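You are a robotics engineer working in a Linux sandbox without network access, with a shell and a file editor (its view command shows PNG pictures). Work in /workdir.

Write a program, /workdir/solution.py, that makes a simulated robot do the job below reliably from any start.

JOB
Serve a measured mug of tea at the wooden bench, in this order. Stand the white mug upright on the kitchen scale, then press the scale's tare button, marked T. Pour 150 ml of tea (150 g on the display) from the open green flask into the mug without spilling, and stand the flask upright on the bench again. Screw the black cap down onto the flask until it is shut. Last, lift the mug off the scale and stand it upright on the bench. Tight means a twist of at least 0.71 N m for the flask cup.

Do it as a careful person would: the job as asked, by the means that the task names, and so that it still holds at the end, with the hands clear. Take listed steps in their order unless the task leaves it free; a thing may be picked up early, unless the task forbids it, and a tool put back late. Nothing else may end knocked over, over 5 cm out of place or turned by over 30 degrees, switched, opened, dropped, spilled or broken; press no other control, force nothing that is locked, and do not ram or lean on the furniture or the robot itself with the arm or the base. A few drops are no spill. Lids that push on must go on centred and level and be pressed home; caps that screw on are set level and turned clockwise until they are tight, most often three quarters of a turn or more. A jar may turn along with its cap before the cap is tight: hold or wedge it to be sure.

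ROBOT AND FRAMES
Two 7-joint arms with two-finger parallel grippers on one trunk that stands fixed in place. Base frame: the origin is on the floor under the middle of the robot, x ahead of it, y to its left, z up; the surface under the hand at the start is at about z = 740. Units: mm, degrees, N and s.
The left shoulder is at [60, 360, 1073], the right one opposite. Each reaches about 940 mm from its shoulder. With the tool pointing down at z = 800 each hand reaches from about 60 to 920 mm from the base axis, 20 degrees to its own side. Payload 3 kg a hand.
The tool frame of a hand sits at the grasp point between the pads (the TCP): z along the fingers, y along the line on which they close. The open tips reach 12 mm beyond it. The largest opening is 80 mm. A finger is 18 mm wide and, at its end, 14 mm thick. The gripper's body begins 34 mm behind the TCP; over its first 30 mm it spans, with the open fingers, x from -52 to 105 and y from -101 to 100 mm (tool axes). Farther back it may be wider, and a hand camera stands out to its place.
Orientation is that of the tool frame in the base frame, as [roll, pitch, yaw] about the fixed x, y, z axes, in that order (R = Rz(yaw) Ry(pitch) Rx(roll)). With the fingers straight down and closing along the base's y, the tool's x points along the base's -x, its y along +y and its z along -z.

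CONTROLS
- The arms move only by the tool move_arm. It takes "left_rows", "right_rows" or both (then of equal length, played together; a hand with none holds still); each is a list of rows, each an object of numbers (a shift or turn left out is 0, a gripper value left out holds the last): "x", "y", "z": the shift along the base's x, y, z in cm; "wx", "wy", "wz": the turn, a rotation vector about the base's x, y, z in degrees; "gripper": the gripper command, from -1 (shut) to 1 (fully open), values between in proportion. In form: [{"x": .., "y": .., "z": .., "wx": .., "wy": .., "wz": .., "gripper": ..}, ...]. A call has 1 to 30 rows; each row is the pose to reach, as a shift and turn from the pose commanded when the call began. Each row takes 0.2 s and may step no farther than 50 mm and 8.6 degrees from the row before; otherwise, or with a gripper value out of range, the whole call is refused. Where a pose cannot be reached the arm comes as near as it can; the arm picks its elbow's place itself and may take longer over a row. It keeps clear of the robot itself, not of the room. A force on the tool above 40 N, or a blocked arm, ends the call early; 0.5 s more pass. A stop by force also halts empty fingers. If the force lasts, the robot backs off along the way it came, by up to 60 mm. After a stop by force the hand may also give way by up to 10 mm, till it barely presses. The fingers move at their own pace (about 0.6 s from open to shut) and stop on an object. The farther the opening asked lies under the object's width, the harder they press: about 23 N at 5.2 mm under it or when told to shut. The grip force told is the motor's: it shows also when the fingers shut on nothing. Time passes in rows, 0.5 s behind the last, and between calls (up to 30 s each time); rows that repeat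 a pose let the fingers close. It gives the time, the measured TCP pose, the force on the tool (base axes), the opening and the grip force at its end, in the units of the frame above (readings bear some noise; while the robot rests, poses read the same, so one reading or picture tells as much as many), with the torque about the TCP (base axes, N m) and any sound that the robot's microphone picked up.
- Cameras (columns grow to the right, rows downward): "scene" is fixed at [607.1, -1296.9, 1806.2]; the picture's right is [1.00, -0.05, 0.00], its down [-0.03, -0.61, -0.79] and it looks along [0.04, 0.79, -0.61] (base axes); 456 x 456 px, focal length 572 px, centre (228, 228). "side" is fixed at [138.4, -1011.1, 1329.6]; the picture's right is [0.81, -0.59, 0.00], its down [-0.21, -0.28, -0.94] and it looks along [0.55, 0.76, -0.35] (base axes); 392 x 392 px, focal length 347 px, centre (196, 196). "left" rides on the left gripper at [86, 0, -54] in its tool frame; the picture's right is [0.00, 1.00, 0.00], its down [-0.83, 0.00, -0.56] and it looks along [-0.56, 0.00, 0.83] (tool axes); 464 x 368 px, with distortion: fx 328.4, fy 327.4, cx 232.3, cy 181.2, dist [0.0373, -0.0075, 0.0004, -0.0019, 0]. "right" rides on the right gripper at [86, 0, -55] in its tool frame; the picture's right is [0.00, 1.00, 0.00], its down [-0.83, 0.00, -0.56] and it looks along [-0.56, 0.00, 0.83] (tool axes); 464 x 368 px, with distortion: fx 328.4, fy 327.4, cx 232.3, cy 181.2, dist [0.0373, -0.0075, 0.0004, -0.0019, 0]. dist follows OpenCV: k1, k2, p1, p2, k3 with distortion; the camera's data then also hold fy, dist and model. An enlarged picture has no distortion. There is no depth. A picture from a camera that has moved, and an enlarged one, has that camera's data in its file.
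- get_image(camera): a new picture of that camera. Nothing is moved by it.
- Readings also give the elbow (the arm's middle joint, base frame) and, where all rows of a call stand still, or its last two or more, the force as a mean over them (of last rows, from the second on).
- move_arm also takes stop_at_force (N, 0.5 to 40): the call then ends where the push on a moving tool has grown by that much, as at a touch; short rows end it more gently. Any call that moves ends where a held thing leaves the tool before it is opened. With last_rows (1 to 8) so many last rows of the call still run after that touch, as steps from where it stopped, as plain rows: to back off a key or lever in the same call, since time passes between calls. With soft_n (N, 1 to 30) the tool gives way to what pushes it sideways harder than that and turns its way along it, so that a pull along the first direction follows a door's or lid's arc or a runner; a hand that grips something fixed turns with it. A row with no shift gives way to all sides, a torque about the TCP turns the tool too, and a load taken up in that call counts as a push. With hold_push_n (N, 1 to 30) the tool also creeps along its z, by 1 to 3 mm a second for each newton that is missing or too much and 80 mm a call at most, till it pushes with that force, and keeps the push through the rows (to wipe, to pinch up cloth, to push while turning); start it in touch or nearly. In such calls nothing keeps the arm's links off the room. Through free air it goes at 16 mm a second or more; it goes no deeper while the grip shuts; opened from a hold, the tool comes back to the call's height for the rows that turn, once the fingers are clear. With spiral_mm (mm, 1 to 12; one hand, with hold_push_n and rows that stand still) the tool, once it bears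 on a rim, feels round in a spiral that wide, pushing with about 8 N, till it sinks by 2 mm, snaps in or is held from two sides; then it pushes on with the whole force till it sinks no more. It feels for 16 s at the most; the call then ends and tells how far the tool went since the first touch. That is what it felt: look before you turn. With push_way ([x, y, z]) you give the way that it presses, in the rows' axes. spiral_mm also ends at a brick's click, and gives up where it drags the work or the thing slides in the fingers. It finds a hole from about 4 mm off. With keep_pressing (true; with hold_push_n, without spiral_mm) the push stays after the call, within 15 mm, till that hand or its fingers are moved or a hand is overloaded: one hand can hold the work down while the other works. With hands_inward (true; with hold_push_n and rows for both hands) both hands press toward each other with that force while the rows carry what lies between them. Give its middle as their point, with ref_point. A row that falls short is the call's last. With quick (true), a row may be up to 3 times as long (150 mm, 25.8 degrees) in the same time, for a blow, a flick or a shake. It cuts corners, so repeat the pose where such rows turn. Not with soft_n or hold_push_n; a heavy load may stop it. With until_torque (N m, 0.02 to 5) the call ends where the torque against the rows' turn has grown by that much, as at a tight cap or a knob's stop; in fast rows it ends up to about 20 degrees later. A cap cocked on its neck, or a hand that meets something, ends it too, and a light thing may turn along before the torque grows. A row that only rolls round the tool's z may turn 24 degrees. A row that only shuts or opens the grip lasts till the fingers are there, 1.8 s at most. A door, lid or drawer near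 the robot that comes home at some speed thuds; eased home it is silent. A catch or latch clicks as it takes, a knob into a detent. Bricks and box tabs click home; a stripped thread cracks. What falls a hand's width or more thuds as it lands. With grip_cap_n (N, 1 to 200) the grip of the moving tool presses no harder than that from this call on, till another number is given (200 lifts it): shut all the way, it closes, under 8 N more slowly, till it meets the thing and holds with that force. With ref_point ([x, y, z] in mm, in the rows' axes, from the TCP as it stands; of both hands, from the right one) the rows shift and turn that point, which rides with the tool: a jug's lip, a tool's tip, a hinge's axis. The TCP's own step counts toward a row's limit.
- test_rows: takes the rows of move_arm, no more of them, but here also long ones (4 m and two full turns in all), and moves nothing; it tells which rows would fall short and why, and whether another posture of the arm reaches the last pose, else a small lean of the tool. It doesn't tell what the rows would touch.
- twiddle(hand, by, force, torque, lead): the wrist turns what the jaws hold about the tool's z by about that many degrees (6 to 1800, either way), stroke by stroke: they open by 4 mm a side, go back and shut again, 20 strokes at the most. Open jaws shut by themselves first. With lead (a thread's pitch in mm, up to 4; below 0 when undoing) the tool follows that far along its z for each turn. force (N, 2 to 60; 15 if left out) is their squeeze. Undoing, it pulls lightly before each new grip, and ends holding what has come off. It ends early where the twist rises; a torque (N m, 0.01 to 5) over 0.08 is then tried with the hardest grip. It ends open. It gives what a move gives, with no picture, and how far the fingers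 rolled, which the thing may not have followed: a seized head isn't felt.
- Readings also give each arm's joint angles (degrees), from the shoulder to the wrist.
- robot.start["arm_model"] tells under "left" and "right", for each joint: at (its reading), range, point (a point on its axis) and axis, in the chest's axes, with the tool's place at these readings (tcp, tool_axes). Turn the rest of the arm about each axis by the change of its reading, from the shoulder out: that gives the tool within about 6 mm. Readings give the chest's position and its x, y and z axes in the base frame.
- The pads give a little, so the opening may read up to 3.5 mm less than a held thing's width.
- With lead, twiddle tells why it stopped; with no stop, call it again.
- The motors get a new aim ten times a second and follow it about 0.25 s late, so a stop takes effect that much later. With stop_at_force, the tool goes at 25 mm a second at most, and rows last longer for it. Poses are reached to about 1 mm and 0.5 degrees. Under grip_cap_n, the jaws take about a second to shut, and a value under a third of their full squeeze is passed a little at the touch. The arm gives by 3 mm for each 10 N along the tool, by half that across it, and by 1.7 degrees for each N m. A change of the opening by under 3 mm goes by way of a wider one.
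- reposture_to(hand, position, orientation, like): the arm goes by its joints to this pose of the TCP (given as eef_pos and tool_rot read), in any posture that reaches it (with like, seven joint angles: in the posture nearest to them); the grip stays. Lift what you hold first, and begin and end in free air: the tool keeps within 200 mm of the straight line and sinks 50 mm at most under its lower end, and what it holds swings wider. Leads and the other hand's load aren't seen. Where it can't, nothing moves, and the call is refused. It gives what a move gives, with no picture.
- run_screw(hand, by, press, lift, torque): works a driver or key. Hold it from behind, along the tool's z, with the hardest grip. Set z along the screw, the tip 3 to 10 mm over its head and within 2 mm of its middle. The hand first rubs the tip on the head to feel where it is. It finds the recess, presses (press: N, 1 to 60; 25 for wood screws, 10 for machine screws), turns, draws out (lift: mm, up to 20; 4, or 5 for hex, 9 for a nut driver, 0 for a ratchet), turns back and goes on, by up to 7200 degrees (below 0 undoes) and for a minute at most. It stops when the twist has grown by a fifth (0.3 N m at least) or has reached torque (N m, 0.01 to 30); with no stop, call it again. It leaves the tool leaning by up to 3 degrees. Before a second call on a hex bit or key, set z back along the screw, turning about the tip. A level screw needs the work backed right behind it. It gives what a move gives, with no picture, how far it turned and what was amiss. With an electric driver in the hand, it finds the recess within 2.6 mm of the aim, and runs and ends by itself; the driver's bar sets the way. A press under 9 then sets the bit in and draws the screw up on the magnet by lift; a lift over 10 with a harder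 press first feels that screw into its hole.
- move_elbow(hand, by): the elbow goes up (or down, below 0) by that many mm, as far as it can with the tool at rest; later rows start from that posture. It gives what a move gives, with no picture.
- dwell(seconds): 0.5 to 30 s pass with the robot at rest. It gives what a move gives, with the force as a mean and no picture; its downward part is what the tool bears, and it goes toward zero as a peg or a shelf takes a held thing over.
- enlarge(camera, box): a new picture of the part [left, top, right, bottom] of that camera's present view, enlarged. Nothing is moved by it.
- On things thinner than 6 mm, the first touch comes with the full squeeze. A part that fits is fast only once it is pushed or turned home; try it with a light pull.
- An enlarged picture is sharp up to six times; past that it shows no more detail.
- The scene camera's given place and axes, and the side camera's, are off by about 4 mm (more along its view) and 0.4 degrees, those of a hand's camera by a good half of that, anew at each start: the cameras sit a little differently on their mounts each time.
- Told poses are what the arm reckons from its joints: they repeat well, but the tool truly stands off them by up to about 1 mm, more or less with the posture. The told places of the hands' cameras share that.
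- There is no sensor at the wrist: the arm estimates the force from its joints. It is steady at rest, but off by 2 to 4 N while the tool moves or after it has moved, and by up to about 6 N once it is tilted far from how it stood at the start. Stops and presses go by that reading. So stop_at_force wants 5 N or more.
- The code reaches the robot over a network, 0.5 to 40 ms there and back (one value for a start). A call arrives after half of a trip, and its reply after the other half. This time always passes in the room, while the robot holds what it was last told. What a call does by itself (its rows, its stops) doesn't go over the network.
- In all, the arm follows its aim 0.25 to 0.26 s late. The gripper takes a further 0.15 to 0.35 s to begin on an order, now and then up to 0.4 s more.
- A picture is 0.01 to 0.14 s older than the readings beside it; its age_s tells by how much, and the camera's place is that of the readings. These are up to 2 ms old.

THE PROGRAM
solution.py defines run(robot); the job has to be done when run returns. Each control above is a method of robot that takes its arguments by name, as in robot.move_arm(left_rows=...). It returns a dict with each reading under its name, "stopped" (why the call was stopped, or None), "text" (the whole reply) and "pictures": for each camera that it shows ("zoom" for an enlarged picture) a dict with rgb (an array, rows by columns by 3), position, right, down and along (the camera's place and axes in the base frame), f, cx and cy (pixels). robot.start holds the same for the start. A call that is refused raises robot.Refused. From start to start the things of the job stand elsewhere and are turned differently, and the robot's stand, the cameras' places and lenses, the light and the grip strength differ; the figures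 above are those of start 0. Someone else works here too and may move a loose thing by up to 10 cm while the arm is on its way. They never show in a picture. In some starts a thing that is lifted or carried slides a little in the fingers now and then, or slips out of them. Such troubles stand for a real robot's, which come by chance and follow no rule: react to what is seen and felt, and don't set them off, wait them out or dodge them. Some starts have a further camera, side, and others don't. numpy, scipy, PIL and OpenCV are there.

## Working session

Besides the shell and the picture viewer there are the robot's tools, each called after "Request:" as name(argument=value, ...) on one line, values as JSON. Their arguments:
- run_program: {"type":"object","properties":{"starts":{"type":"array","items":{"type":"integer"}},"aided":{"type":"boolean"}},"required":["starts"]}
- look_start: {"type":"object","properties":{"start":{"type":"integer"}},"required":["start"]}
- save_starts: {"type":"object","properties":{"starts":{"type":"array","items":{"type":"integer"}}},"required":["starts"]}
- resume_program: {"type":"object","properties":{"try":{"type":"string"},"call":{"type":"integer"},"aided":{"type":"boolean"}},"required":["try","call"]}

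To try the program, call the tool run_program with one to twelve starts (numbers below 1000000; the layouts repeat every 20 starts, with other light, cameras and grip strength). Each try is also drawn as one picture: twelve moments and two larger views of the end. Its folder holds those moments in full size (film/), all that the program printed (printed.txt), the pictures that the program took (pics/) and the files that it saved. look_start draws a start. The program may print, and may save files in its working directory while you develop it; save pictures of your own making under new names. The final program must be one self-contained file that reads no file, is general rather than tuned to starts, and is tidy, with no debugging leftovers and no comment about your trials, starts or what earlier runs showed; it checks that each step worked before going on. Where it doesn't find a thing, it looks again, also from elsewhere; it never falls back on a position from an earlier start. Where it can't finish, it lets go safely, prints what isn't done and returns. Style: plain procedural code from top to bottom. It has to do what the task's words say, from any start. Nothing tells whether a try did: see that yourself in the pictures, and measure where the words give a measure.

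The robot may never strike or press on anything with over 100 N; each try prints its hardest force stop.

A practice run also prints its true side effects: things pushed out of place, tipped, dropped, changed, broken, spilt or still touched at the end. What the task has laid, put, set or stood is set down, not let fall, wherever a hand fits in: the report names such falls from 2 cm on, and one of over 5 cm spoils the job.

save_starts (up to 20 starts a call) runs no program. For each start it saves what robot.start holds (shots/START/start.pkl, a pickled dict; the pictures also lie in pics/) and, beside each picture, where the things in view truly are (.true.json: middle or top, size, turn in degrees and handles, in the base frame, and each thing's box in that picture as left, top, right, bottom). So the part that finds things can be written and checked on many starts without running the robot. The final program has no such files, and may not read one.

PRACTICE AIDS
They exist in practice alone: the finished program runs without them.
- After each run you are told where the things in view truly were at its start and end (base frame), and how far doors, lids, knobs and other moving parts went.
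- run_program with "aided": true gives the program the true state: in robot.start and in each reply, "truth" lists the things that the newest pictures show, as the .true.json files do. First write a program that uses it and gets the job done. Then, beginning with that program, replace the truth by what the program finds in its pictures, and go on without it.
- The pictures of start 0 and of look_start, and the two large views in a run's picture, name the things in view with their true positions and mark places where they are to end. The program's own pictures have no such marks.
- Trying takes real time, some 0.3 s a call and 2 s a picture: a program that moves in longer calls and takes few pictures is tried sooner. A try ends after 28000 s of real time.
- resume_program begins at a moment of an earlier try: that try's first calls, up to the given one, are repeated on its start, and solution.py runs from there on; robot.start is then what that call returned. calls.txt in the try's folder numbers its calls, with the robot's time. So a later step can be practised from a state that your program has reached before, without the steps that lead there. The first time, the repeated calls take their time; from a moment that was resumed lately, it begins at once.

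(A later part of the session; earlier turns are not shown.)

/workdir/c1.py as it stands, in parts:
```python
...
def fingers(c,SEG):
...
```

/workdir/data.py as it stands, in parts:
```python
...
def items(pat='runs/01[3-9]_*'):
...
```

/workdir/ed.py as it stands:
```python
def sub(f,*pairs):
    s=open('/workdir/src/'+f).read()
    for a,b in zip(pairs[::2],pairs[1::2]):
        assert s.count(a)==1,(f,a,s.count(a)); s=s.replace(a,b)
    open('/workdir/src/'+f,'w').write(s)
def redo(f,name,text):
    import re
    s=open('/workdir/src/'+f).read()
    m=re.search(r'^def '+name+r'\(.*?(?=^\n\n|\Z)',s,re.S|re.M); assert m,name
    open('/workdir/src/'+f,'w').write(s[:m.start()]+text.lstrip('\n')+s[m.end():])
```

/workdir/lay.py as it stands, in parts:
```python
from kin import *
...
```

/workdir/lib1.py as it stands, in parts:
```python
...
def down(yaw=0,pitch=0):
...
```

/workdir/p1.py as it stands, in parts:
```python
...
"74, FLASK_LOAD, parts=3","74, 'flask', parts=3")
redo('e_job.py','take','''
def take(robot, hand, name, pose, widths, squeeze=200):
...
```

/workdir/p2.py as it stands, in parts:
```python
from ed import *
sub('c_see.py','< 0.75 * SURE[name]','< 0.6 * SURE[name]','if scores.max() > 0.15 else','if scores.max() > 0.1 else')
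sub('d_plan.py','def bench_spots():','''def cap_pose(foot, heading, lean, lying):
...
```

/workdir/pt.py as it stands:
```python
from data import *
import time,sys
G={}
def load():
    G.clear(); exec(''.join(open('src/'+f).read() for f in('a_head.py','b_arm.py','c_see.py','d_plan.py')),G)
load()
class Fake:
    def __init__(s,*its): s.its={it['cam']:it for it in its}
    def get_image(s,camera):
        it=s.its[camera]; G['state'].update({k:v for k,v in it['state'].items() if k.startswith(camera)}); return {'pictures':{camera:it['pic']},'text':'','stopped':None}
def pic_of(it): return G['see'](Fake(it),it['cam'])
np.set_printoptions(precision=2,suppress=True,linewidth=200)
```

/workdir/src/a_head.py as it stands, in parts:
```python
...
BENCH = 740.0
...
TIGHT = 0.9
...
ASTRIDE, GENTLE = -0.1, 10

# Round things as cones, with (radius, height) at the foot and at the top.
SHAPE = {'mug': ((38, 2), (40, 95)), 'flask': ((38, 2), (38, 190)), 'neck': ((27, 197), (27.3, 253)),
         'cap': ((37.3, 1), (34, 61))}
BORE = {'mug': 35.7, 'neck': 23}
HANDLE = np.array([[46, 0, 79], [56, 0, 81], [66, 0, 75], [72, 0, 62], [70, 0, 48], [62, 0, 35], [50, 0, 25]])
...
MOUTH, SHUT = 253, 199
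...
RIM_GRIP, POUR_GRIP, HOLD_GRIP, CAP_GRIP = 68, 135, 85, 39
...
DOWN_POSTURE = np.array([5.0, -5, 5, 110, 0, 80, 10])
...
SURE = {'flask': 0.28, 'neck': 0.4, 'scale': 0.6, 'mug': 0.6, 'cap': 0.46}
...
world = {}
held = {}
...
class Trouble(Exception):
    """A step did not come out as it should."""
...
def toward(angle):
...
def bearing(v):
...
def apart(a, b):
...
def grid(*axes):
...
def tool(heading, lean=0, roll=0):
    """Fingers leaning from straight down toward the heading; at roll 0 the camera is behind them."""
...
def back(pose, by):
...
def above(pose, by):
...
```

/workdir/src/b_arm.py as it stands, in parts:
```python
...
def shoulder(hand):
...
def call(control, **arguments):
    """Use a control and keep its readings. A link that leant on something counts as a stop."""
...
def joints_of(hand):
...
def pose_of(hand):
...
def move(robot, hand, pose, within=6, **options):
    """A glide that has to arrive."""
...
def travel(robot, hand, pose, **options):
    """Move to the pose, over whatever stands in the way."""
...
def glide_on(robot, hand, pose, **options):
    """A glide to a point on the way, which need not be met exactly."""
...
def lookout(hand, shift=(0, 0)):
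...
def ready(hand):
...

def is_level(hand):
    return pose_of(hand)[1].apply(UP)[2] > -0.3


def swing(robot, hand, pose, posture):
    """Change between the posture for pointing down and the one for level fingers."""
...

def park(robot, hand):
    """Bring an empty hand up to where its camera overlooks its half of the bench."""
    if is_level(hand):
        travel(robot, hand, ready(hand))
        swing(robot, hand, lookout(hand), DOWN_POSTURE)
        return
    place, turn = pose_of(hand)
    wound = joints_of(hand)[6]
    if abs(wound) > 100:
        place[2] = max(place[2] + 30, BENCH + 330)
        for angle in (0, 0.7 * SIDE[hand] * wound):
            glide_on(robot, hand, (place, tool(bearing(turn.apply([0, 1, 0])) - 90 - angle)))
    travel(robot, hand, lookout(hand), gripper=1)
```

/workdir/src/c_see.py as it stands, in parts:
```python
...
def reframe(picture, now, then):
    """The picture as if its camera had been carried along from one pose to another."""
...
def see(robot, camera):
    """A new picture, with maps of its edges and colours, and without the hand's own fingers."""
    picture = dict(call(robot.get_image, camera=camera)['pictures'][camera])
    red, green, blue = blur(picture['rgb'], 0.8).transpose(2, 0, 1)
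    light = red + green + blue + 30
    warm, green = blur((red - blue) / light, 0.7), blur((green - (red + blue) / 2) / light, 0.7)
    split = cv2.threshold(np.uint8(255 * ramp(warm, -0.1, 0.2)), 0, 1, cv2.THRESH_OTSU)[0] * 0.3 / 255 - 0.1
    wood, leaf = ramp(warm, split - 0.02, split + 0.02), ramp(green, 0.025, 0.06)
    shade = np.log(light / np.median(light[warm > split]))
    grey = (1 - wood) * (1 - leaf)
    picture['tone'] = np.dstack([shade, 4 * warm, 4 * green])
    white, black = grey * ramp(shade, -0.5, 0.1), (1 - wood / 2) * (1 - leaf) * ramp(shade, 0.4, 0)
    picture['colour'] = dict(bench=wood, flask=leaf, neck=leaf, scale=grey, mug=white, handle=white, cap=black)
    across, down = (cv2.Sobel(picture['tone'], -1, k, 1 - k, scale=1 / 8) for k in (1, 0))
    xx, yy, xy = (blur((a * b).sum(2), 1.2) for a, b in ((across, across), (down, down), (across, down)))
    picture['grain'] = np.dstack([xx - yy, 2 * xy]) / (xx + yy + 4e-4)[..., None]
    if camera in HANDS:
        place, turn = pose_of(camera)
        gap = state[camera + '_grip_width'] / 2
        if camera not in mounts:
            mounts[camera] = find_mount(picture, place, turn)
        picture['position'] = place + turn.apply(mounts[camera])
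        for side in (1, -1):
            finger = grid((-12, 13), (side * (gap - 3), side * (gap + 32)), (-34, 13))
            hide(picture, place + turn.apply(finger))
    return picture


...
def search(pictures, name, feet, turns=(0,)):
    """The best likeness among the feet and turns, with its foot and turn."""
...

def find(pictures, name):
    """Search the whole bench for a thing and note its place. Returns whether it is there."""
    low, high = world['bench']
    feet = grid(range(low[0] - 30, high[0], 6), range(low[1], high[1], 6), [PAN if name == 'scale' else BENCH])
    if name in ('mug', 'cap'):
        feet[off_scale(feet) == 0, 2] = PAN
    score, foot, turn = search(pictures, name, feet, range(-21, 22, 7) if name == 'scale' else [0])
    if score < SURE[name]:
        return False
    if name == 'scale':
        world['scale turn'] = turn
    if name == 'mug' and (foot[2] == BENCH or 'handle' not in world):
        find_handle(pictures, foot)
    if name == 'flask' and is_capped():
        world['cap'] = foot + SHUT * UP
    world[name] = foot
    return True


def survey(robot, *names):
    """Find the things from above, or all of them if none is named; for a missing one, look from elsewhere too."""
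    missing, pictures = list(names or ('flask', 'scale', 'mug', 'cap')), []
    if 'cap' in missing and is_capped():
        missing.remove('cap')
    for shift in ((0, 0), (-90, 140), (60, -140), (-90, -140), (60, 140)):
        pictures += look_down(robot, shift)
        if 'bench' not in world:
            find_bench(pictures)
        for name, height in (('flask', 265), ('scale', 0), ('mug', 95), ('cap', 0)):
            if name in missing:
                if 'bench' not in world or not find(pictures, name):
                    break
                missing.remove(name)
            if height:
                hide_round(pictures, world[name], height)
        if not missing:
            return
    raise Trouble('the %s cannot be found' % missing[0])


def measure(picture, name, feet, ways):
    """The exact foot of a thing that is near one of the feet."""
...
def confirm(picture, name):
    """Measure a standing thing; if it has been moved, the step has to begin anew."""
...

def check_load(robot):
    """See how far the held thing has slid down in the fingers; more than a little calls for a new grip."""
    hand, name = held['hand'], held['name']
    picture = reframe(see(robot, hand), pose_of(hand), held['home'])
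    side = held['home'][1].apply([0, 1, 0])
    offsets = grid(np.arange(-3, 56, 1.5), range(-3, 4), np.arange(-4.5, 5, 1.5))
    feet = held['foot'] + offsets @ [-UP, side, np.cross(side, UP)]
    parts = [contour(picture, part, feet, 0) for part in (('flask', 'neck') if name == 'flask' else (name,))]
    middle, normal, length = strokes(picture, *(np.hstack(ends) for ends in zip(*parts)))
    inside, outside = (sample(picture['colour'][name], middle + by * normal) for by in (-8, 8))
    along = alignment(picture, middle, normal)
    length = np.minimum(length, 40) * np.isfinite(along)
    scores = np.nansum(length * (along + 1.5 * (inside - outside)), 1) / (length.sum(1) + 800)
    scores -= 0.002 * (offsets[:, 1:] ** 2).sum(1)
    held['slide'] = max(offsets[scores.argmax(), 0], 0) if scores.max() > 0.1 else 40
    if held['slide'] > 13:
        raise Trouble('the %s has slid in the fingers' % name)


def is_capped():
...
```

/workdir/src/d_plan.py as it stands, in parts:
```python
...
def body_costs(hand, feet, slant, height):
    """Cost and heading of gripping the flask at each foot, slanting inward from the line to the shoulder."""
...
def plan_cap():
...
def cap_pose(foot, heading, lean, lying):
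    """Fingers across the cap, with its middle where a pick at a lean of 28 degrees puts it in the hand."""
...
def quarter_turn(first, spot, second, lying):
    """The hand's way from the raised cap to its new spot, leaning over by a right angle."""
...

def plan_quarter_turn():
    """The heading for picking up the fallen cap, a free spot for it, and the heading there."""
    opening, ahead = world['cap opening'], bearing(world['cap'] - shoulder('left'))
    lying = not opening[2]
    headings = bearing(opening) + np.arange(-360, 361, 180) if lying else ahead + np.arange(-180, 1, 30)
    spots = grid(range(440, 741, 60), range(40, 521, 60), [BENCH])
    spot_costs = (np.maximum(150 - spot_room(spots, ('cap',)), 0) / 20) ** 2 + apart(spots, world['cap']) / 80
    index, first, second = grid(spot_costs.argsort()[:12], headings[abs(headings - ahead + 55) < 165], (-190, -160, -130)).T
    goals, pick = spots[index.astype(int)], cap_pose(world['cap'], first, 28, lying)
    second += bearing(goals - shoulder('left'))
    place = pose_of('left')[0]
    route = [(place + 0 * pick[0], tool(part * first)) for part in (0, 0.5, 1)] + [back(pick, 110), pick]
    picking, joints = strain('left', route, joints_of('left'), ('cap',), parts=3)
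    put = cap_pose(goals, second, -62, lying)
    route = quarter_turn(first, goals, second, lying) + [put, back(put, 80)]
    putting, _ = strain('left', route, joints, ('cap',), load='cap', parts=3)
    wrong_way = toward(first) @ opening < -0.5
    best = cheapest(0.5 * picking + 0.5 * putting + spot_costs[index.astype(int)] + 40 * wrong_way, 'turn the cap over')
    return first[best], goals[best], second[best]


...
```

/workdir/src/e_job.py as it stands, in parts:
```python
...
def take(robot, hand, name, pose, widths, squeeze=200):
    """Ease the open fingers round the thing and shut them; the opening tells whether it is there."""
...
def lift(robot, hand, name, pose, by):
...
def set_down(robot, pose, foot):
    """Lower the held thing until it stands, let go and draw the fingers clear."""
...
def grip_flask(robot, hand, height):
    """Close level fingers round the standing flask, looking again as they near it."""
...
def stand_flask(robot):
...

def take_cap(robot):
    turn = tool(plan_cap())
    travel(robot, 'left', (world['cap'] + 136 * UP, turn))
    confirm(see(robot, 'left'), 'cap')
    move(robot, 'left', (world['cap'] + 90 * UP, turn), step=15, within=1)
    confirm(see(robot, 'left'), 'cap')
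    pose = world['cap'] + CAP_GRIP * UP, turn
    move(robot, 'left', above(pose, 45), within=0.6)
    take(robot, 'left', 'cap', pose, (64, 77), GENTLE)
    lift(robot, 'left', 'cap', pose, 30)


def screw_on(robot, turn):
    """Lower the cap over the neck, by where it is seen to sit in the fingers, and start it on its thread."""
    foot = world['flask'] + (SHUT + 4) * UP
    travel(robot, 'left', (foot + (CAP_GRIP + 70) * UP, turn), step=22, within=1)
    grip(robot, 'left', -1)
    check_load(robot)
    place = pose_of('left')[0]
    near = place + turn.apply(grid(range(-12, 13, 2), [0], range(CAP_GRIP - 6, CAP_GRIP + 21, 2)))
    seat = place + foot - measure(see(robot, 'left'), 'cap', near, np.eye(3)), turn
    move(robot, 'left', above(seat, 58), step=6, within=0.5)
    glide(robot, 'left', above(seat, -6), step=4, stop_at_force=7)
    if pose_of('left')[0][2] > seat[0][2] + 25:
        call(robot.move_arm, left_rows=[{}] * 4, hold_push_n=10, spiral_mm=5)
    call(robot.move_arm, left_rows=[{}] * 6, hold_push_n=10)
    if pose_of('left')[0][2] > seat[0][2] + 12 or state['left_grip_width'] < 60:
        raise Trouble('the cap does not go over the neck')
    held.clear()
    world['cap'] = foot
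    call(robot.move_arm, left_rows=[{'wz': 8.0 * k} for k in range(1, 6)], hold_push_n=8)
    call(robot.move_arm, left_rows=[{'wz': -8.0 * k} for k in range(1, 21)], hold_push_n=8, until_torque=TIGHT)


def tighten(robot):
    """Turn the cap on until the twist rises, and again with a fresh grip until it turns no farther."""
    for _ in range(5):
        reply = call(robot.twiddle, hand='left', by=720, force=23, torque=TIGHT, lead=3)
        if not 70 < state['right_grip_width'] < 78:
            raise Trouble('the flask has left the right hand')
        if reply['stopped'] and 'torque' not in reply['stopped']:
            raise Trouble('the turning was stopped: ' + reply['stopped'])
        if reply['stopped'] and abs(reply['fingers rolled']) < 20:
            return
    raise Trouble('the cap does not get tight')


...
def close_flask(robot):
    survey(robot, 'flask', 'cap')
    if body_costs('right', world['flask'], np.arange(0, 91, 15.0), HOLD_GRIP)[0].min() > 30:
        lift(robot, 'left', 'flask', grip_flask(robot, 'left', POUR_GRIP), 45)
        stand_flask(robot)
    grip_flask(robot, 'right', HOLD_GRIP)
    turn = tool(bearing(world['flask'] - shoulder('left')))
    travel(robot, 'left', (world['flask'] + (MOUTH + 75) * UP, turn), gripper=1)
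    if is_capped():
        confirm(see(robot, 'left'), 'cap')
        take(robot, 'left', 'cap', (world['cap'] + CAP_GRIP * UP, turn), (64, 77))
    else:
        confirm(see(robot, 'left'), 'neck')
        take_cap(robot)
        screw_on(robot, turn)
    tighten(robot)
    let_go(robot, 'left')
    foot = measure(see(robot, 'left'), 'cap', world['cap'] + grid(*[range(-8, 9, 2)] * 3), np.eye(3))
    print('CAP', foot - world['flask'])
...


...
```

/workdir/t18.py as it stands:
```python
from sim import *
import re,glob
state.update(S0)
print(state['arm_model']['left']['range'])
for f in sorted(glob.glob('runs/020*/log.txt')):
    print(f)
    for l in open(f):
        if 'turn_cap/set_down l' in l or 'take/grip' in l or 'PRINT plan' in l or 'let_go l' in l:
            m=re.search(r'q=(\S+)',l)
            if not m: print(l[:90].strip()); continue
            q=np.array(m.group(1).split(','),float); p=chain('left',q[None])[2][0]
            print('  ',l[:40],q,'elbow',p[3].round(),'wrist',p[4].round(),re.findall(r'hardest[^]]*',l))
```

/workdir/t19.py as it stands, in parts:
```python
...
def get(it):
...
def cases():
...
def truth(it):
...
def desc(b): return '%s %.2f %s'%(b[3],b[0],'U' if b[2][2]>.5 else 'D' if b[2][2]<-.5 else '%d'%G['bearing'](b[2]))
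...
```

```bash
cd /workdir && python t18.py 2>&1 | cut -c1-200; grep -ah "park/travel/move" runs/019*/log.txt | awk '{print $3,$4,$5,$8}' | sort | head -70; cat sim.py | head -60
```

```text
[[-164.0, 164.0], [-99.0, 99.0], [-164.0, 164.0], [6.0, 174.0], [-164.0, 164.0], [-33.0, 179.0], [-209.0, 119.0]]
runs/020_start36/log.txt
PRINT plan -120.8953485545165 [560. 340. 740.] -132.29106776805904 False
   16 29s turn_cap/take/grip l p=574,355,80 [   0.   30.   -6.  120.   32.   53. -151.] elbow [ 289.  369. 1306.] wrist [ 551.  408. 1016.] []
   21 38s turn_cap/set_down l p=542,321,785 [ 95.  77. -61. 146.  -7.  -4. -67.] elbow [ 104.   38. 1105.] wrist [371. 250. 910.] []
   22 39s turn_cap/set_down l p=542,321,785 [ 95.  77. -61. 146.  -8.  -4. -67.] elbow [ 104.   38. 1105.] wrist [371. 250. 910.] []
   24 42s turn_cap/set_down/let_go l p=495, [110.  69. -65. 153.  -8.   6. -68.] elbow [  25.   46. 1154.] wrist [320. 201. 947.] []
PRINT plan -132.29105957813036 [560. 340. 740.] -132.30205080164836 True
   43 72s turn_cap/take/grip l p=571,363,78 [ 127.  -48. -132.  117.  -21.   53. -126.] elbow [ 272.  540. 1244.] wrist [555. 446. 987.] []
   48 81s turn_cap/set_down l p=556,336,798 [ 144.  -42. -129.  140. -120.   83.  -27.] elbow [ 300.  455. 1273.] wrist [428. 251. 964.] []
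   50 84s turn_cap/set_down/let_go l p=508, [ 144.  -36. -119.  146. -110.   87.  -25.] elbow [ 279.  430. 1305.] wrist [ 385.  201. 1004.] []
PRINT plan -92.27083437424706 [560. 340. 740.] -132.26629893348507 False
   68 114s turn_cap/take/grip l p=559,344,8 [  97.  -76. -110.  129.  -63.   49.  -64.] elbow [ 175.  662. 1122.] wrist [484. 479. 963.] []
   73 123s turn_cap/set_down l p=543,321,78 [ 141.  -49. -126.  141. -124.   91.  -27.] elbow [ 312.  478. 1244.] wrist [415. 243. 947.] []
   75 126s turn_cap/set_down/let_go l p=496 [ 143.  -46. -116.  146. -113.   96.  -24.] elbow [ 306.  453. 1267.] wrist [372. 184. 988.] []
PRINT plan -132.26627751094918 [560. 340. 740.] -132.3139536648174 True
   94 157s turn_cap/take/grip l p=582,354,7 [ 108.  -83. -106.  111.  -61.   76. -102.] elbow [ 233.  637. 1089.] wrist [573. 476. 976.] []
   98 162s clear_hands/let_go l p=596,373,8 [ 104.  -73.  -96.  115.  -58.   80. -100.] elbow [ 213.  636. 1157.] wrist [ 565.  474. 1093.] []
runs/020_start41/log.txt
PRINT plan -5.3387164588784195 [680. 340. 740.] -131.86577265203667 False
   15 25s turn_cap/take/grip l p=669,303,80 [  7.  35.  -2. 129.  -3. -12.   4.] elbow [ 307.  333. 1285.] wrist [492. 322. 939.] []
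   20 35s clear_hands/let_go l p=661,308,90 [-18.  22.  25. 119. -37.  40. -80.] elbow [ 249.  385. 1338.] wrist [ 558.  318. 1105.] []
runs/020_start43/log.txt
PRINT plan -9.995596414310695 [680. 280. 740.] -137.35120665383232 False
   15 26s turn_cap/take/grip l p=664,253,80 [ 10.  35.   0. 128.  -2. -11.   2.] elbow [ 305.  317. 1285.] wrist [493. 284. 942.] []
   20 37s turn_cap/set_down l p=661,262,785 [  18.   39.    1.  117. -104.   54.  -27.] elbow [ 309.  277. 1267.] wrist [528. 200. 950.] []
   21 38s turn_cap/set_down l p=661,262,785 [  18.   39.    1.  117. -104.   54.  -27.] elbow [ 309.  277. 1267.] wrist [528. 200. 950.] []
   23 41s turn_cap/set_down/let_go l p=610, [ 22.  31.   5. 125. -96.  58. -29.] elbow [ 273.  266. 1302.] wrist [475. 150. 985.] []
PRINT plan -137.3511741579834 [680. 280. 740.] -137.36499369538424 True
   41 73s turn_cap/take/grip l p=700,294,78 [  -1.   51.    2.   83.   19.   68. -147.] elbow [ 357.  362. 1208.] wrist [ 691.  355. 1001.] []
   46 82s turn_cap/set_down l p=676,276,798 [ 80.  78. -64. 123. -14.   1. -72.] elbow [ 188.   61. 1104.] wrist [495. 220. 917.] []
   48 85s turn_cap/set_down/let_go l p=624, [ 92.  71. -67. 132. -15.   7. -72.] elbow [ 125.   48. 1146.] wrist [443. 179. 956.] []
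PRINT plan -127.46544192930617 [680. 340. 740.] -131.85714119559645 False
   67 118s turn_cap/take/grip l p=682,281,8 [ 143.  -58. -133.   94.  -19.   61. -116.] elbow [ 334.  491. 1193.] wrist [655. 377. 997.] []
   72 127s turn_cap/set_down l p=663,320,78 [ 146.  -57. -129.  120. -126.   85.  -38.] elbow [ 339.  471. 1202.] wrist [524. 245. 939.] []
   74 130s turn_cap/set_down/let_go l p=616 [ 147.  -52. -122.  128. -119.   91.  -36.] elbow [ 329.  452. 1233.] wrist [476. 190. 980.] []
PRINT plan -131.85715410359447 [680. 340. 740.] -131.8666750978211 True
   93 161s turn_cap/take/grip l p=693,361,7 [ 127.  -85. -108.   83.  -54.   82. -111.] elbow [ 313.  566. 1075.] wrist [678. 464. 972.] []
   98 170s turn_cap/set_down l p=676,336,79 [ 143.  -55. -128.  120. -126.   83.  -41.] elbow [ 329.  482. 1213.] wrist [533. 266. 955.] []
   100 173s turn_cap/set_down/let_go l p=62 [ 144.  -51. -121.  127. -118.   89.  -39.] elbow [ 322.  463. 1239.] wrist [491. 208. 992.] []
runs/020_start47/log.txt
PRINT plan -90.82558920847526 [620. 460. 740.] -119.88701247292586 False
   15 27s turn_cap/take/grip l p=622,356,80 [  -7.   31.    2.  119.   42.   42. -131.] elbow [ 292.  386. 1302.] wrist [ 555.  405. 1010.] []
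   20 36s turn_cap/set_down l p=607,437,783 [ 73.  78. -63. 135. -11.  -1. -68.] elbow [ 223.   79. 1102.] wrist [452. 334. 911.] []
   21 37s turn_cap/set_down l p=607,437,783 [ 73.  78. -63. 135. -11.  -1. -68.] elbow [ 223.   79. 1102.] wrist [452. 334. 911.] []
   23 40s turn_cap/set_down/let_go l p=571, [ 86.  70. -66. 142. -12.   6. -68.] elbow [ 156.   58. 1150.] wrist [418. 271. 948.] []
PRINT plan -119.88699344022405 [620. 460. 740.] -119.87993437098298 True
   41 72s turn_cap/take/grip l p=639,477,78 [  20.   55.  -44.   95.   55.   78. -168.] elbow [ 355.  314. 1206.] wrist [ 636.  499. 1004.] []
   46 81s turn_cap/set_down l p=620,454,799 [  76.   89.  -58.  128.   62.    4. -129.] elbow [ 204.   70. 1035.] wrist [454. 305. 845.] ['hardest press of base, trunk or arm so far: 40 N']
   48 84s turn_cap/set_down/let_go l p=584, [  91.   86.  -62.  137.   55.   11. -121.] elbow [ 127.   41. 1057.] wrist [415. 249. 890.] ['hardest press of base, trunk or arm so far: 40 N']
clear_hands/park/travel/move l p=566,200,1226 q=11,6,5,86,4,103,16
clear_hands/park/travel/move r p=565,-260,1227 q=0,3,10,90,2,103,11
close_flask/park/travel/move l p=530,200,1227 q=18,-1,-1,94,4,102,17
close_flask/park/travel/move l p=565,200,1226 q=-0,6,17,86,3,103,18
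close_flask/park/travel/move l p=565,200,1226 q=3,6,13,87,3,103,17
close_flask/park/travel/move l p=565,200,1226 q=5,6,12,87,4,103,17
close_flask/park/travel/move l p=565,200,1227 q=5,6,12,87,3,103,17
close_flask/park/travel/move l p=565,201,1226 q=3,6,13,86,3,104,17
close_flask/park/travel/move r p=639,-230,1150 q=44,-4,-18,134,-114,65,-45
close_flask/park/travel/move r p=640,-230,1150 q=46,-4,-20,133,-113,66,-46
close_flask/park/travel/move r p=640,-230,1150 q=52,-4,-26,134,-114,66,-45
close_flask/park/travel/move r p=640,-230,1150 q=53,-4,-27,134,-115,66,-45
close_flask/park/travel/move r p=640,-230,1150 q=60,-4,-33,134,-114,67,-46
close_flask/park/travel/move r p=640,-230,1151 q=53,-4,-27,133,-114,66,-46
mug_on_bench/park/travel/move r p=530,-259,1225 q=2,-4,8,98,4,101,10
mug_on_bench/park/travel/move r p=565,-260,1226 q=-16,3,27,90,1,103,11
mug_on_bench/park/travel/move r p=565,-260,1226 q=-3,3,13,90,2,103,11
mug_on_bench/park/travel/move r p=565,-261,1226 q=-3,3,13,90,2,103,11
mug_on_bench/park/travel/move r p=566,-259,1226 q=17,3,-7,89,3,103,10
mug_on_bench/park/travel/move r p=566,-260,1225 q=1,3,10,90,2,103,11
pour/park/travel/move r p=530,-260,1226 q=4,-4,6,98,3,102,10
pour/park/travel/move r p=565,-260,1225 q=5,3,5,90,2,103,10
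pour/park/travel/move r p=565,-260,1226 q=17,3,-7,90,3,103,10
pour/park/travel/move r p=565,-260,1227 q=-15,3,26,90,2,103,11
pour/park/travel/move r p=565,-261,1226 q=8,3,2,90,3,103,10
pour/park/travel/move r p=566,-260,1227 q=62,5,-55,89,6,103,8
pour/stand_flask/park/travel/move l p=639,230,1150 q=51,-4,-25,134,-114,66,-46
pour/stand_flask/park/travel/move l p=640,230,1149 q=54,-4,-27,134,-114,66,-45
pour/stand_flask/park/travel/move l p=640,230,1149 q=56,-4,-29,133,-114,66,-46
pour/stand_flask/park/travel/move l p=640,230,1150 q=55,-4,-28,133,-114,66,-46
pour/stand_flask/park/travel/move l p=640,230,1151 q=48,-4,-21,133,-114,66,-45
pour/stand_flask/park/travel/move l p=641,230,1150 q=56,-4,-30,133,-115,66,-46
tare/park/travel/move r p=529,-260,1226 q=4,-4,6,98,3,101,10
tare/park/travel/move r p=565,-260,1225 q=19,3,-9,90,3,103,10
tare/park/travel/move r p=565,-260,1227 q=6,3,5,90,3,103,10
tare/park/travel/move r p=565,-261,1226 q=60,5,-52,89,6,104,8
tare/park/travel/move r p=565,-261,1226 q=8,3,2,90,3,103,10
tare/park/travel/move r p=566,-260,1226 q=-15,3,26,90,2,103,11
import sys,pickle,time,numpy as np
src=''.join(open('/workdir/src/'+f).read() for f in('a_head.py','b_arm.py','d_plan.py'))
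exec(src)
from lay import layout
S0=pickle.load(open('/workdir/shots/0/start.pkl','rb'))
LOG=[]
_ch=cheapest
def cheapest(cost,what):
    LOG.append(cost.min()); return cost.argmin()
def setq(h,q):
    p,R,_,_=chain(h,q[None]); state[h+'_joint angles']=q; state[h+'_eef_pos']=p[0]
    import warnings
    with warnings.catch_warnings():
        warnings.simplefilter('ignore'); state[h+'_tool_rot']=Rotation.from_matrix(R[0]).as_euler('xyz',degrees=True)
TR=[]
def goto(h,pose,seed=None):
    if seed is not None: setq(h,solve(h,pose,seed[None],40)[0][0]); return
    a=pose_of(h); q=joints_of(h)[None]
    for k in range(1,11): q,e=solve(h,between(a,pose,k/10),q,5)
    setq(h,q[0])
def trav(h,pose,load=None,skip=()):
    here=pose_of(h)
    height, rise, sink = grid(np.arange(min(here[0][2], pose[0][2]), 1260, 40), (0, 1), (0, 1)).T
    route = [here, above(here, rise * (height - here[0][2])), above(pose, sink * (height - pose[0][2])), pose]
    cost, q = strain(h, route, joints_of(h), skip, 80, load, parts=6)
    length = sum(np.linalg.norm(b[0] - a[0], axis=-1) for a, b in zip(route, route[1:]))
    b=(cost + length / 300).argmin(); TR.append(cost[b]); setq(h,q[b])
def random_layout(r):
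    while 1:
        b=np.array([r.choice([540,690,740,740,790,790]),r.choice([-100,-50,0,50])])
        pan=np.array([r.uniform(max(600,b[0]-135),min(915,b[0]+200)),r.uniform(-210,0)])
        f=np.array([r.uniform(max(460,b[0]-240),min(910,b[0]+160)),r.uniform(-45,400)]); cap=b+[-120,300]
        m=np.array([r.uniform(max(495,b[0]-235),min(810,b[0]+170)),r.uniform(-490,-125)])
        ds=lambda p:np.linalg.norm(np.maximum(abs(p-pan+[18,0])-[110,85],0))
        if ds(f)>55 and np.linalg.norm(f-cap)>100 and ds(m)>85 and np.linalg.norm(f-m)>200 and ds(cap)>60 and np.linalg.norm(pan)<920:
            return dict(bench=b,pan=pan,mug=m,handle=r.uniform(-180,180),flask=f,cap=cap)
def trial(L):
    state.update(S0); held['slide']=0; LOG.clear(); TR.clear(); z=lambda p,h=BENCH:np.r_[p,h].astype(float)
    world.update({'scale':z(L['pan'],PAN),'scale turn':0,'mug':z(L['mug']),'handle':L['handle'],'flask':z(L['flask']),'cap':z(L['cap']),'bench':(L['bench']-[280,580],L['bench']+[280,580])})
    for h in HANDS: goto(h,lookout(h),DOWN_POSTURE)
    h1,sd,ln,goal,h2=plan_mug(*pan_spots()); o=['mug %d/%d/%d/%d/%d'%(h1,sd,ln,apart(goal,world['scale']),h2)]
    trav('right',back(rim_pose(world['mug'],h1,sd,ln),95))
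    world['mug']=goal; world['handle']+=h2-h1; goto('right',back(rim_pose(goal,h2,sd,ln),60),DOWN_POSTURE)
    hh,ll=plan_press(); o.append('T %d/%d'%(hh,ll)); trav('right',above(button_pose(hh,ll),60)); trav('right',plan_watch(0)); trav('right',lookout('right'))
    g=plan_body_grip('left',POUR_GRIP); o.append('g %d'%(g-bearing(world['flask']-shoulder('left'))))
    goto('left',ready('left'),LEVEL_POSTURE); P=body_pose(world['flask'],g,POUR_GRIP); trav('left',back(P,95)); goto('left',above(P,45))
    sty=plan_pour(); o.append('p %d/%d/%d'%tuple(sty)); trav('left',pour_pose(0,*sty),'flask',('flask',)); world['flask']=world['flask']*0+[pose_of('left')[0][0],pose_of('left')[0][1],785]
    trav('right',plan_watch(0)); m=999
    for t in(30,60,90):
        goto('left',pour_pose(t,*sty)); a,ra=balls('left',joints_of('left')[None],74,'flask'); b,rb=balls('right',joints_of('right')[None])
        m=min(m,(np.linalg.norm(a[0][:,None]-b[0],axis=2)-ra[:,None]-rb).min())
    o.append('gap %d'%m); goto('left',pour_pose(0,*sty)); trav('right',lookout('right'))
    S,hs=plan_stand(); o.append('S %d,%d/%d'%(S[0],S[1],hs)); P=body_pose(S,hs,POUR_GRIP); trav('left',above(P,35),'flask',('flask',)); world['flask']=S
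    goto('left',back(P,80)); trav('left',ready('left')); goto('left',lookout('left'),DOWN_POSTURE)
    g=plan_body_grip('right',HOLD_GRIP); o.append('h %d'%g); goto('right',ready('right'),LEVEL_POSTURE); P=body_pose(S,g,HOLD_GRIP); trav('right',back(P,95)); goto('right',P)
    c=plan_cap(); o.append('c %d'%c); trav('left',(world['cap']+120*UP,tool(c))); trav('left',(S+330*UP,tool(bearing(S-shoulder('left')))),'cap',('cap',))
    world['cap']=S+200*UP; trav('left',lookout('left')); goto('right',back(P,80)); trav('right',ready('right')); goto('right',lookout('right'),DOWN_POSTURE)
    h1,sd,ln,goal,h2=plan_mug(*bench_spots()); o.append('off %d/%d/%d/%d,%d/%d'%(h1,sd,ln,goal[0],goal[1],h2))
    return ' '.join(o),np.array(LOG),np.array(TR)
if __name__=='__main__':
```

```bash
cd /workdir && cat > t22.py <<'EOF'
from t19 import *
UP=G['UP']; rng=np.random.default_rng(0)
L=cases()+[it for it in items('runs/01[35]*') if 'take_cap' in it['where'] and not it['held'] and it['cam']=='left' and 'flask cup' in it['truth'] and it['truth']['flask cup']['centre'][2]<780]
for it in L:
    p=get(it); foot,tilt,ax=truth(it); d=np.linalg.norm(p['position']-foot)
    if not 195<d<300: continue
    t0=time.time(); ends=[UP]+list(G['toward'](np.arange(0,360,15.)))
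    s,f,_=G['search']([p],'cap',foot+[1,1,0]+G['grid'](*[range(-104,105,3)]*2,[0]))
    B=G['lay_of_cap']([p],f,G['grid'](*[range(-24,25,3)]*2,[0]),ends); t1=time.time()-t0
    b=B[0]; kind=lambda b:round(b[2][2]); tk={0:-1,1:0,2:1}[round(tilt/90)]
    other=next(x for x in B if kind(x)!=kind(b))
    ok=kind(b)==tk and (tk or abs((G['bearing'](b[2])-ax+90)%180-90)<16)
    W=G['lay_of_cap']([p],foot+50*G['toward'](np.array(rng.uniform(0,360))),G['grid'](*[range(-24,25,3)]*2,[0]),ends)[0]
    print(it['run'],it['n'],'d=%d'%d,'true',tilt,int(ax)%180,'| wide %.2f'%s,(f-foot)[:2].round(),'|',desc(b),(b[1]-foot)[:2].round(),'|',desc(other),'| off50',desc(W),'' if ok else '<<<','%.1f'%t1)
EOF
python t22.py 2>&1 | cut -c1-200
```

```text
020_start36 12 d=234 true 0 0 | wide 0.68 [-1. -1.] | cap 0.68 D [-1. -1.] | cup 0.44 U | off50 cap 0.31 -135  0.6
020_start36 31 d=275 true 90 49 | wide 0.27 [ 5. 14.] | cap 0.52 44 [-1. -1.] | cup 0.28 U | off50 cap 0.35 149  0.7
020_start36 33 d=276 true 90 49 | wide 0.41 [-4.  5.] | cap 0.51 44 [-1. -1.] | cap 0.41 D | off50 cap 0.26 -120  0.8
020_start36 39 d=234 true 90 49 | wide 0.38 [ -7. -10.] | cup 0.62 45 [-4. -1.] | cap 0.38 D | off50 cap 0.35 30  0.8
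020_start36 57 d=275 true 180 99 | wide 0.63 [8. 2.] | cup 0.73 U [ 2. -1.] | cap 0.63 D | off50 cup 0.28 29  0.5
020_start36 59 d=277 true 180 99 | wide 0.58 [ 5. -4.] | cup 0.70 U [ 2. -1.] | cap 0.58 D | off50 cup 0.46 150  0.3
020_start36 64 d=233 true 180 99 | wide 0.58 [ -1. -10.] | cup 0.68 U [-1. -1.] | cap 0.58 D | off50 cap 0.31 -105  0.4
020_start36 82 d=274 true 90 45 | wide 0.41 [5. 5.] | cup 0.63 -135 [2. 2.] | cap 0.41 D | off50 cup 0.24 59  0.3
020_start36 84 d=277 true 90 45 | wide 0.39 [-4.  5.] | cap 0.47 -135 [-1. -1.] | cap 0.39 D | off50 cap 0.17 -60  0.4
020_start36 90 d=235 true 90 45 | wide 0.44 [-10. -10.] | cap 0.68 -135 [-1. -1.] | cap 0.44 D | off50 cup 0.24 165  0.7
020_start41 11 d=224 true 0 0 | wide 0.59 [-1.  2.] | cap 0.59 D [-1.  2.] | cap 0.41 0 | off50 cap 0.24 -29  0.9
020_start43 11 d=232 true 0 0 | wide 0.61 [-1.  2.] | cap 0.61 D [-1.  2.] | cup 0.43 90 | off50 cup 0.32 180  0.8
020_start43 30 d=271 true 90 40 | wide 0.31 [ 8. 11.] | cap 0.58 44 [2. 2.] | cap 0.31 D | off50 cup 0.24 150  0.3
020_start43 32 d=273 true 90 40 | wide 0.40 [11. -7.] | cap 0.51 44 [2. 2.] | cap 0.40 D | off50 cup 0.25 135  0.4
020_start43 37 d=230 true 90 40 | wide 0.39 [ -4. -10.] | cap 0.62 -135 [5. 5.] | cap 0.39 D | off50 cup 0.32 59  0.4
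020_start43 55 d=270 true 180 43 | wide 0.64 [ 5. -1.] | cup 0.71 U [-1.  2.] | cap 0.64 D | off50 cup 0.46 -165  0.4
020_start43 57 d=272 true 180 43 | wide 0.63 [ 5. -4.] | cup 0.68 U [-1.  2.] | cap 0.63 D | off50 cup 0.43 150  0.4
020_start43 62 d=231 true 180 43 | wide 0.57 [-1. -7.] | cup 0.69 U [-1. -1.] | cap 0.57 D | off50 cup 0.35 45  0.6
020_start43 80 d=270 true 90 52 | wide 0.36 [-1.  8.] | cap 0.53 44 [-7. -4.] | cap 0.36 D | off50 cup 0.31 -14  0.7
020_start43 82 d=272 true 90 52 | wide 0.36 [-7.  5.] | cap 0.39 -120 [2. 5.] | cap 0.36 D | off50 cap 0.27 135  0.6
020_start43 88 d=231 true 90 52 | wide 0.39 [ -7. -10.] | cap 0.51 -120 [-1. -1.] | cap 0.39 D | off50 cup 0.23 180  0.6
020_start43 106 d=270 true 0 48 | wide 0.67 [-1.  2.] | cap 0.67 D [-1.  2.] | cap 0.50 30 | off50 cup 0.36 -165  0.7
020_start43 108 d=272 true 0 48 | wide 0.72 [-1.  2.] | cap 0.72 D [-1.  2.] | cap 0.45 -45 | off50 cup 0.24 45  0.7
020_start47 10 d=229 true 0 0 | wide 0.60 [-1. -1.] | cap 0.60 D [-1. -1.] | cup 0.43 U | off50 cup 0.34 165  0.7
020_start47 29 d=270 true 90 59 | wide 0.28 [ 2. 14.] | cap 0.57 59 [2. 2.] | cup 0.28 U | off50 cup 0.27 59  0.4
020_start47 31 d=271 true 90 59 | wide 0.43 [-4.  2.] | cap 0.56 59 [ 2. -1.] | cap 0.43 D | off50 cup 0.35 -30  0.6
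020_start47 36 d=230 true 90 59 | wide 0.36 [ -4. -10.] | cup 0.63 59 [-1. -4.] | cap 0.36 D | off50 cup 0.31 -149  0.7
020_start47 55 d=269 true 180 162 | wide 0.61 [5. 5.] | cup 0.69 U [-1.  2.] | cap 0.61 D | off50 cup 0.45 -165  0.7
020_start47 57 d=272 true 180 162 | wide 0.61 [ 2. -4.] | cup 0.69 U [ 2. -1.] | cap 0.61 D | off50 cap 0.29 15  0.6
015_start41 234 d=207 true 180 164 | wide 0.50 [2. 5.] | cup 0.61 U [-1. -1.] | cap 0.50 D | off50 cup 0.26 29  0.6
015_start41 283 d=206 true 180 146 | wide 0.51 [ 5. -4.] | cup 0.64 U [-1. -1.] | cap 0.51 D | off50 cup 0.22 29  0.6
019_start31 205 d=209 true 0 0 | wide 0.63 [-1. -1.] | cap 0.63 D [-1. -1.] | cap 0.38 0 | off50 cup 0.24 -14  0.7
019_start36 207 d=213 true 0 0 | wide 0.60 [-1.  2.] | cap 0.60 D [-1.  2.] | cap 0.38 30 | off50 cap 0.24 15  0.8
019_start40 206 d=209 true 0 0 | wide 0.64 [-1. -1.] | cap 0.64 D [-1. -1.] | cap 0.35 0 | off50 cup 0.18 75  0.6
019_start41 221 d=208 true 0 0 | wide 0.64 [-1.  2.] | cap 0.64 D [-1.  2.] | cap 0.37 30 | off50 cup 0.24 -14  0.7
019_start43 202 d=212 true 0 0 | wide 0.60 [2. 2.] | cap 0.60 D [2. 2.] | cap 0.41 0 | off50 cup 0.20 -30  0.4
019_start47 204 d=209 true 0 0 | wide 0.63 [-1.  2.] | cap 0.63 D [-1.  2.] | cap 0.38 30 | off50 cup 0.23 14  0.6
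015_start31 191 d=209 true 0 0 | wide 0.63 [-1. -1.] | cap 0.63 D [-1. -1.] | cap 0.37 0 | off50 cup 0.31 150  0.8
015_start32 199 d=210 true 0 0 | wide 0.65 [-1. -1.] | cap 0.65 D [-1. -1.] | cup 0.37 U | off50 cap 0.29 -29  0.8
015_start33 200 d=210 true 0 0 | wide 0.63 [-1.  2.] | cap 0.63 D [-1.  2.] | cap 0.37 15 | off50 cup 0.21 -45  0.8
015_start34 201 d=209 true 0 0 | wide 0.63 [-1.  2.] | cap 0.63 D [-1.  2.] | cap 0.40 0 | off50 cup 0.24 0  0.4
015_start35 191 d=208 true 0 0 | wide 0.62 [-1.  2.] | cap 0.62 D [-1.  2.] | cap 0.36 0 | off50 cup 0.20 -30  0.4
015_start37 194 d=208 true 0 0 | wide 0.60 [-1. -1.] | cap 0.60 D [-1. -1.] | cap 0.38 -29 | off50 cup 0.23 14  0.4
015_start38 189 d=202 true 0 0 | wide 0.64 [-1. -1.] | cap 0.64 D [-1. -1.] | cap 0.36 30 | off50 cup 0.22 -59  0.4
015_start39 191 d=211 true 0 0 | wide 0.70 [-1. -1.] | cap 0.70 D [-1. -1.] | cap 0.38 -60 | off50 cup 0.24 -45  0.4
015_start40 198 d=209 true 0 0 | wide 0.64 [-1. -1.] | cap 0.64 D [-1. -1.] | cap 0.35 -29 | off50 cap 0.29 -29  0.7
015_start40 234 d=209 true 0 6 | wide 0.64 [-1. -1.] | cap 0.64 D [-1. -1.] | cap 0.37 0 | off50 cup 0.17 -90  0.5
015_start41 193 d=208 true 0 0 | wide 0.62 [-1. -1.] | cap 0.62 D [-1. -1.] | cup 0.37 U | off50 cup 0.23 29  0.3
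015_start41 234 d=207 true 180 164 | wide 0.50 [2. 5.] | cup 0.61 U [-1. -1.] | cap 0.50 D | off50 cap 0.38 30  0.5
015_start41 283 d=206 true 180 146 | wide 0.51 [ 5. -4.] | cup 0.64 U [-1. -1.] | cap 0.51 D | off50 cup 0.25 150  0.8
015_start42 193 d=209 true 0 0 | wide 0.70 [-1.  2.] | cap 0.70 D [-1.  2.] | cap 0.39 0 | off50 cup 0.20 135  0.7
```

```bash
cd /workdir && cp -r src src_bak2 && cat > e1.py <<'EOF'
from ed import *
sub('a_head.py',
"""# Round things as cones, with (radius, height) at the foot and at the top.
SHAPE = {'mug': ((38, 2), (40, 95)), 'flask': ((38, 2), (38, 190)), 'neck': ((27, 197), (27.3, 253)),
         'cap': ((37.3, 1), (34, 61))}
BORE = {'mug': 35.7, 'neck': 23}""",
"""# Round things as cones, with (radius, height) at the foot and at the top. The cup is the cap upside down.
SHAPE = {'mug': ((38, 2), (40, 95)), 'flask': ((38, 2), (38, 190)), 'neck': ((27, 197), (27.3, 253)),
         'cap': ((37.3, 1), (34, 61)), 'cup': ((34, 5), (37.3, 65))}
BORE = {'mug': 35.7, 'neck': 23, 'cup': 29}""")
sub('c_see.py',
"picture['colour'] = dict(bench=wood, flask=leaf, neck=leaf, scale=grey, mug=white, handle=white, cap=black)",
"picture['colour'] = dict(bench=wood, flask=leaf, neck=leaf, scale=grey,\n                             mug=white, handle=white, cap=black, cup=black)",
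"""def find(pictures, name):""",
'''def find_lay(pictures, foot):
    """How the cap near the foot stands or lies: its likeness, its foot and the way that its opening points."""
    for step in (3, 1):
        fits = []
        for end in (UP, *toward(np.arange(0, 360, 10.0))):
            turn = Rotation.from_rotvec(90 * np.cross(end, UP), degrees=True)
            middle = foot + (33 if end[2] else 36) * UP, Rotation.identity()
            end_on = [reframe(picture, middle, (33 * UP, turn)) for picture in pictures]
            for shape, opening in (('cap', -end), ('cup', end)):
                score, place, _ = search(end_on, shape, turn.apply(step * grid(range(-7, 8), range(-7, 8), [0])))
                fits.append((score, foot + turn.inv().apply(place), opening))
        score, foot, opening = max(fits, key=lambda fit: fit[0])
    return score, foot, opening


def find_cap_on_flask(pictures):
    """Whether the cap is on the flask's neck; if so, its place is noted."""
    score, foot, _ = search(pictures, 'cap', world['flask'] + grid(*[range(-12, 13, 3)] * 2, range(SHUT, MOUTH + 4, 3)))
    if score > SURE['cap']:
        world['cap'] = foot
    return is_capped()


def find(pictures, name):''',
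"""    if score < SURE[name]:
        return False
    if name == 'scale':""",
"""    if score < SURE[name] and name == 'cap':
        score, foot, _ = find_lay(pictures, foot)
    if score < SURE[name]:
        return False
    if name == 'scale':""",
"""    if 'cap' in missing and is_capped():
        missing.remove('cap')
""", "",
"""                missing.remove(name)
            if height:""",
"""                missing.remove(name)
            if name == 'flask' and 'cap' in missing and find_cap_on_flask(pictures):
                missing.remove('cap')
            if height:""",
"""def check_load(robot):""",
'''def examine_cap(picture):
    """Measure a cap that may have fallen over. Returns the way that its opening points."""
    _, foot, _ = search([picture], 'cap', world['cap'] + grid(*[range(-105, 106, 3)] * 2, [0]))
    score, foot, opening = find_lay([picture], foot)
    if score < 0.8 * SURE['cap']:
        raise Trouble('the cap is not to be seen where it should be')
    world['cap'] = foot
    return opening


def check_load(robot):''')
sub('d_plan.py',
'''def plan_quarter_turn():
    """The heading for picking up the fallen cap, a free spot for it, and the heading there."""
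    opening, ahead = world['cap opening'], bearing(world['cap'] - shoulder('left'))
    lying = not opening[2]''',
'''def plan_quarter_turn(opening):
    """The heading for picking up the fallen cap, a free spot for it, and the heading there."""
    lying, ahead = not opening[2], bearing(world['cap'] - shoulder('left'))''',
"(-190, -160, -130)).T","(-130, -110, -90)).T")
redo('b_arm.py','is_level','''
def is_level(hand):
    return pose_of(hand)[1].apply(UP)[2] > -0.55
''')
redo('b_arm.py','park','''
def park(robot, hand):
    """Bring an empty hand up to where its camera overlooks its half of the bench."""
    place, turn = pose_of(hand)
    if is_level(hand):
        travel(robot, hand, ready(hand))
    elif abs(joints_of(hand) - DOWN_POSTURE)[::2].max() > 80:
        glide_on(robot, hand, (np.r_[place[:2], max(place[2], BENCH + 380)], turn))
    else:
        travel(robot, hand, lookout(hand), gripper=1)
        return
    swing(robot, hand, lookout(hand), DOWN_POSTURE)
''')
sub('e_job.py',
'''def take_cap(robot):''',
'''def turn_cap(robot, opening):
    """Pick up the fallen cap and set it down again a quarter turn farther on."""
    lying = not opening[2]
    first, spot, second = plan_quarter_turn(opening)
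    for part in (0.5, 1):
        glide_on(robot, 'left', (pose_of('left')[0], tool(part * first)))
    travel(robot, 'left', back(cap_pose(world['cap'], first, 28, lying), 110))
    call(robot.move_elbow, hand='left', by=300)
    if abs(examine_cap(see(robot, 'left')) @ opening) < 0.9:
        return
    pick = cap_pose(world['cap'], first, 28, lying)
    move(robot, 'left', back(pick, 60), step=15, within=1)
    take(robot, 'left', 'cap', pick, (64, 77), GENTLE)
    held.update(hand='left', name='cap', home=pick, foot=world['cap'], slide=0)
    for pose in quarter_turn(first, spot, second, lying):
        move(robot, 'left', pose, step=18, turn=6)
        call(robot.move_elbow, hand='left', by=300)
    set_down(robot, cap_pose(spot, second, -62, lying), spot)


def right_cap(robot):
    """Look at the cap from near by, and turn it until its opening is down."""
    for _ in range(7):
        travel(robot, 'left', (world['cap'] + 150 * UP, tool(plan_cap())))
        opening = examine_cap(see(robot, 'left'))
        park(robot, 'left')
        if opening[2] < 0:
            return
        turn_cap(robot, opening)
        park(robot, 'left')
    raise Trouble('the cap does not come to stand')


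def take_cap(robot):''',
'''def screw_on(robot, turn):
    """Lower the cap over the neck, by where it is seen to sit in the fingers, and start it on its thread."""''',
'''def take_cap_from_neck(robot, turn):
    """Grip the cap on the flask; one that has not gone over the neck is lifted."""
    near = world['flask'] + grid(*[range(-12, 13, 2)] * 2, range(SHUT, MOUTH + 4, 2))
    world['cap'] = measure(see(robot, 'left'), 'cap', near, np.eye(3))
    pose = world['cap'] + CAP_GRIP * UP, turn
    move(robot, 'left', above(pose, 45), within=0.6)
    take(robot, 'left', 'cap', pose, (64, 77))
    if world['cap'][2] > BENCH + SHUT + 12:
        lift(robot, 'left', 'cap', pose, 20)


def seat_cap(robot, turn):
    """Lower the cap over the neck, by where it is seen to sit in the fingers."""''',
'''    world['cap'] = foot
    call(robot.move_arm, left_rows=[{'wz': 8.0 * k} for k in range(1, 6)], hold_push_n=8)
    call(robot.move_arm, left_rows=[{'wz': -8.0 * k} for k in range(1, 21)], hold_push_n=8, until_torque=TIGHT)
''','''    world['cap'] = foot
''',
'''    """Turn the cap on until the twist rises, and again with a fresh grip until it turns no farther."""
''','''    """Start the cap on its thread, turn until the twist rises, and go on with a fresh grip until it turns no more."""
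    call(robot.move_arm, left_rows=[{'wz': 8.0 * k} for k in range(1, 6)], hold_push_n=8)
    call(robot.move_arm, left_rows=[{'wz': -8.0 * k} for k in range(1, 21)], hold_push_n=8, until_torque=TIGHT)
''',
'''    if body_costs('right', world['flask'], np.arange(0, 91, 15.0), HOLD_GRIP)[0].min() > 30:
        lift(robot, 'left', 'flask', grip_flask(robot, 'left', POUR_GRIP), 45)
        stand_flask(robot)
''','''    crowded = not is_capped() and apart(world['cap'], world['flask']) < 150
    if crowded or body_costs('right', world['flask'], np.arange(0, 91, 15.0), HOLD_GRIP)[0].min() > 30:
        lift(robot, 'left', 'flask', grip_flask(robot, 'left', POUR_GRIP), 45)
        stand_flask(robot)
    if not is_capped():
        right_cap(robot)
''',
'''    travel(robot, 'left', (world['flask'] + (MOUTH + 75) * UP, turn), gripper=1)
    if is_capped():
        confirm(see(robot, 'left'), 'cap')
        take(robot, 'left', 'cap', (world['cap'] + CAP_GRIP * UP, turn), (64, 77))
    else:
        confirm(see(robot, 'left'), 'neck')
        take_cap(robot)
        screw_on(robot, turn)
''','''    top = max(BENCH + MOUTH + 75, world['cap'][2] + 125)
    travel(robot, 'left', (np.r_[world['flask'][:2], top], turn), gripper=1)
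    if is_capped():
        take_cap_from_neck(robot, turn)
    else:
        confirm(see(robot, 'left'), 'neck')
        take_cap(robot)
    if held:
        seat_cap(robot, turn)
''')
EOF
python e1.py && grep -n "is_capped" src/*.py
```

```text
src/c_see.py:214:    return is_capped()
src/c_see.py:232:    if name == 'flask' and is_capped():
src/c_see.py:317:def is_capped():
src/e_job.py:311:    crowded = not is_capped() and apart(world['cap'], world['flask']) < 150
src/e_job.py:315:    if not is_capped():
src/e_job.py:321:    if is_capped():
```

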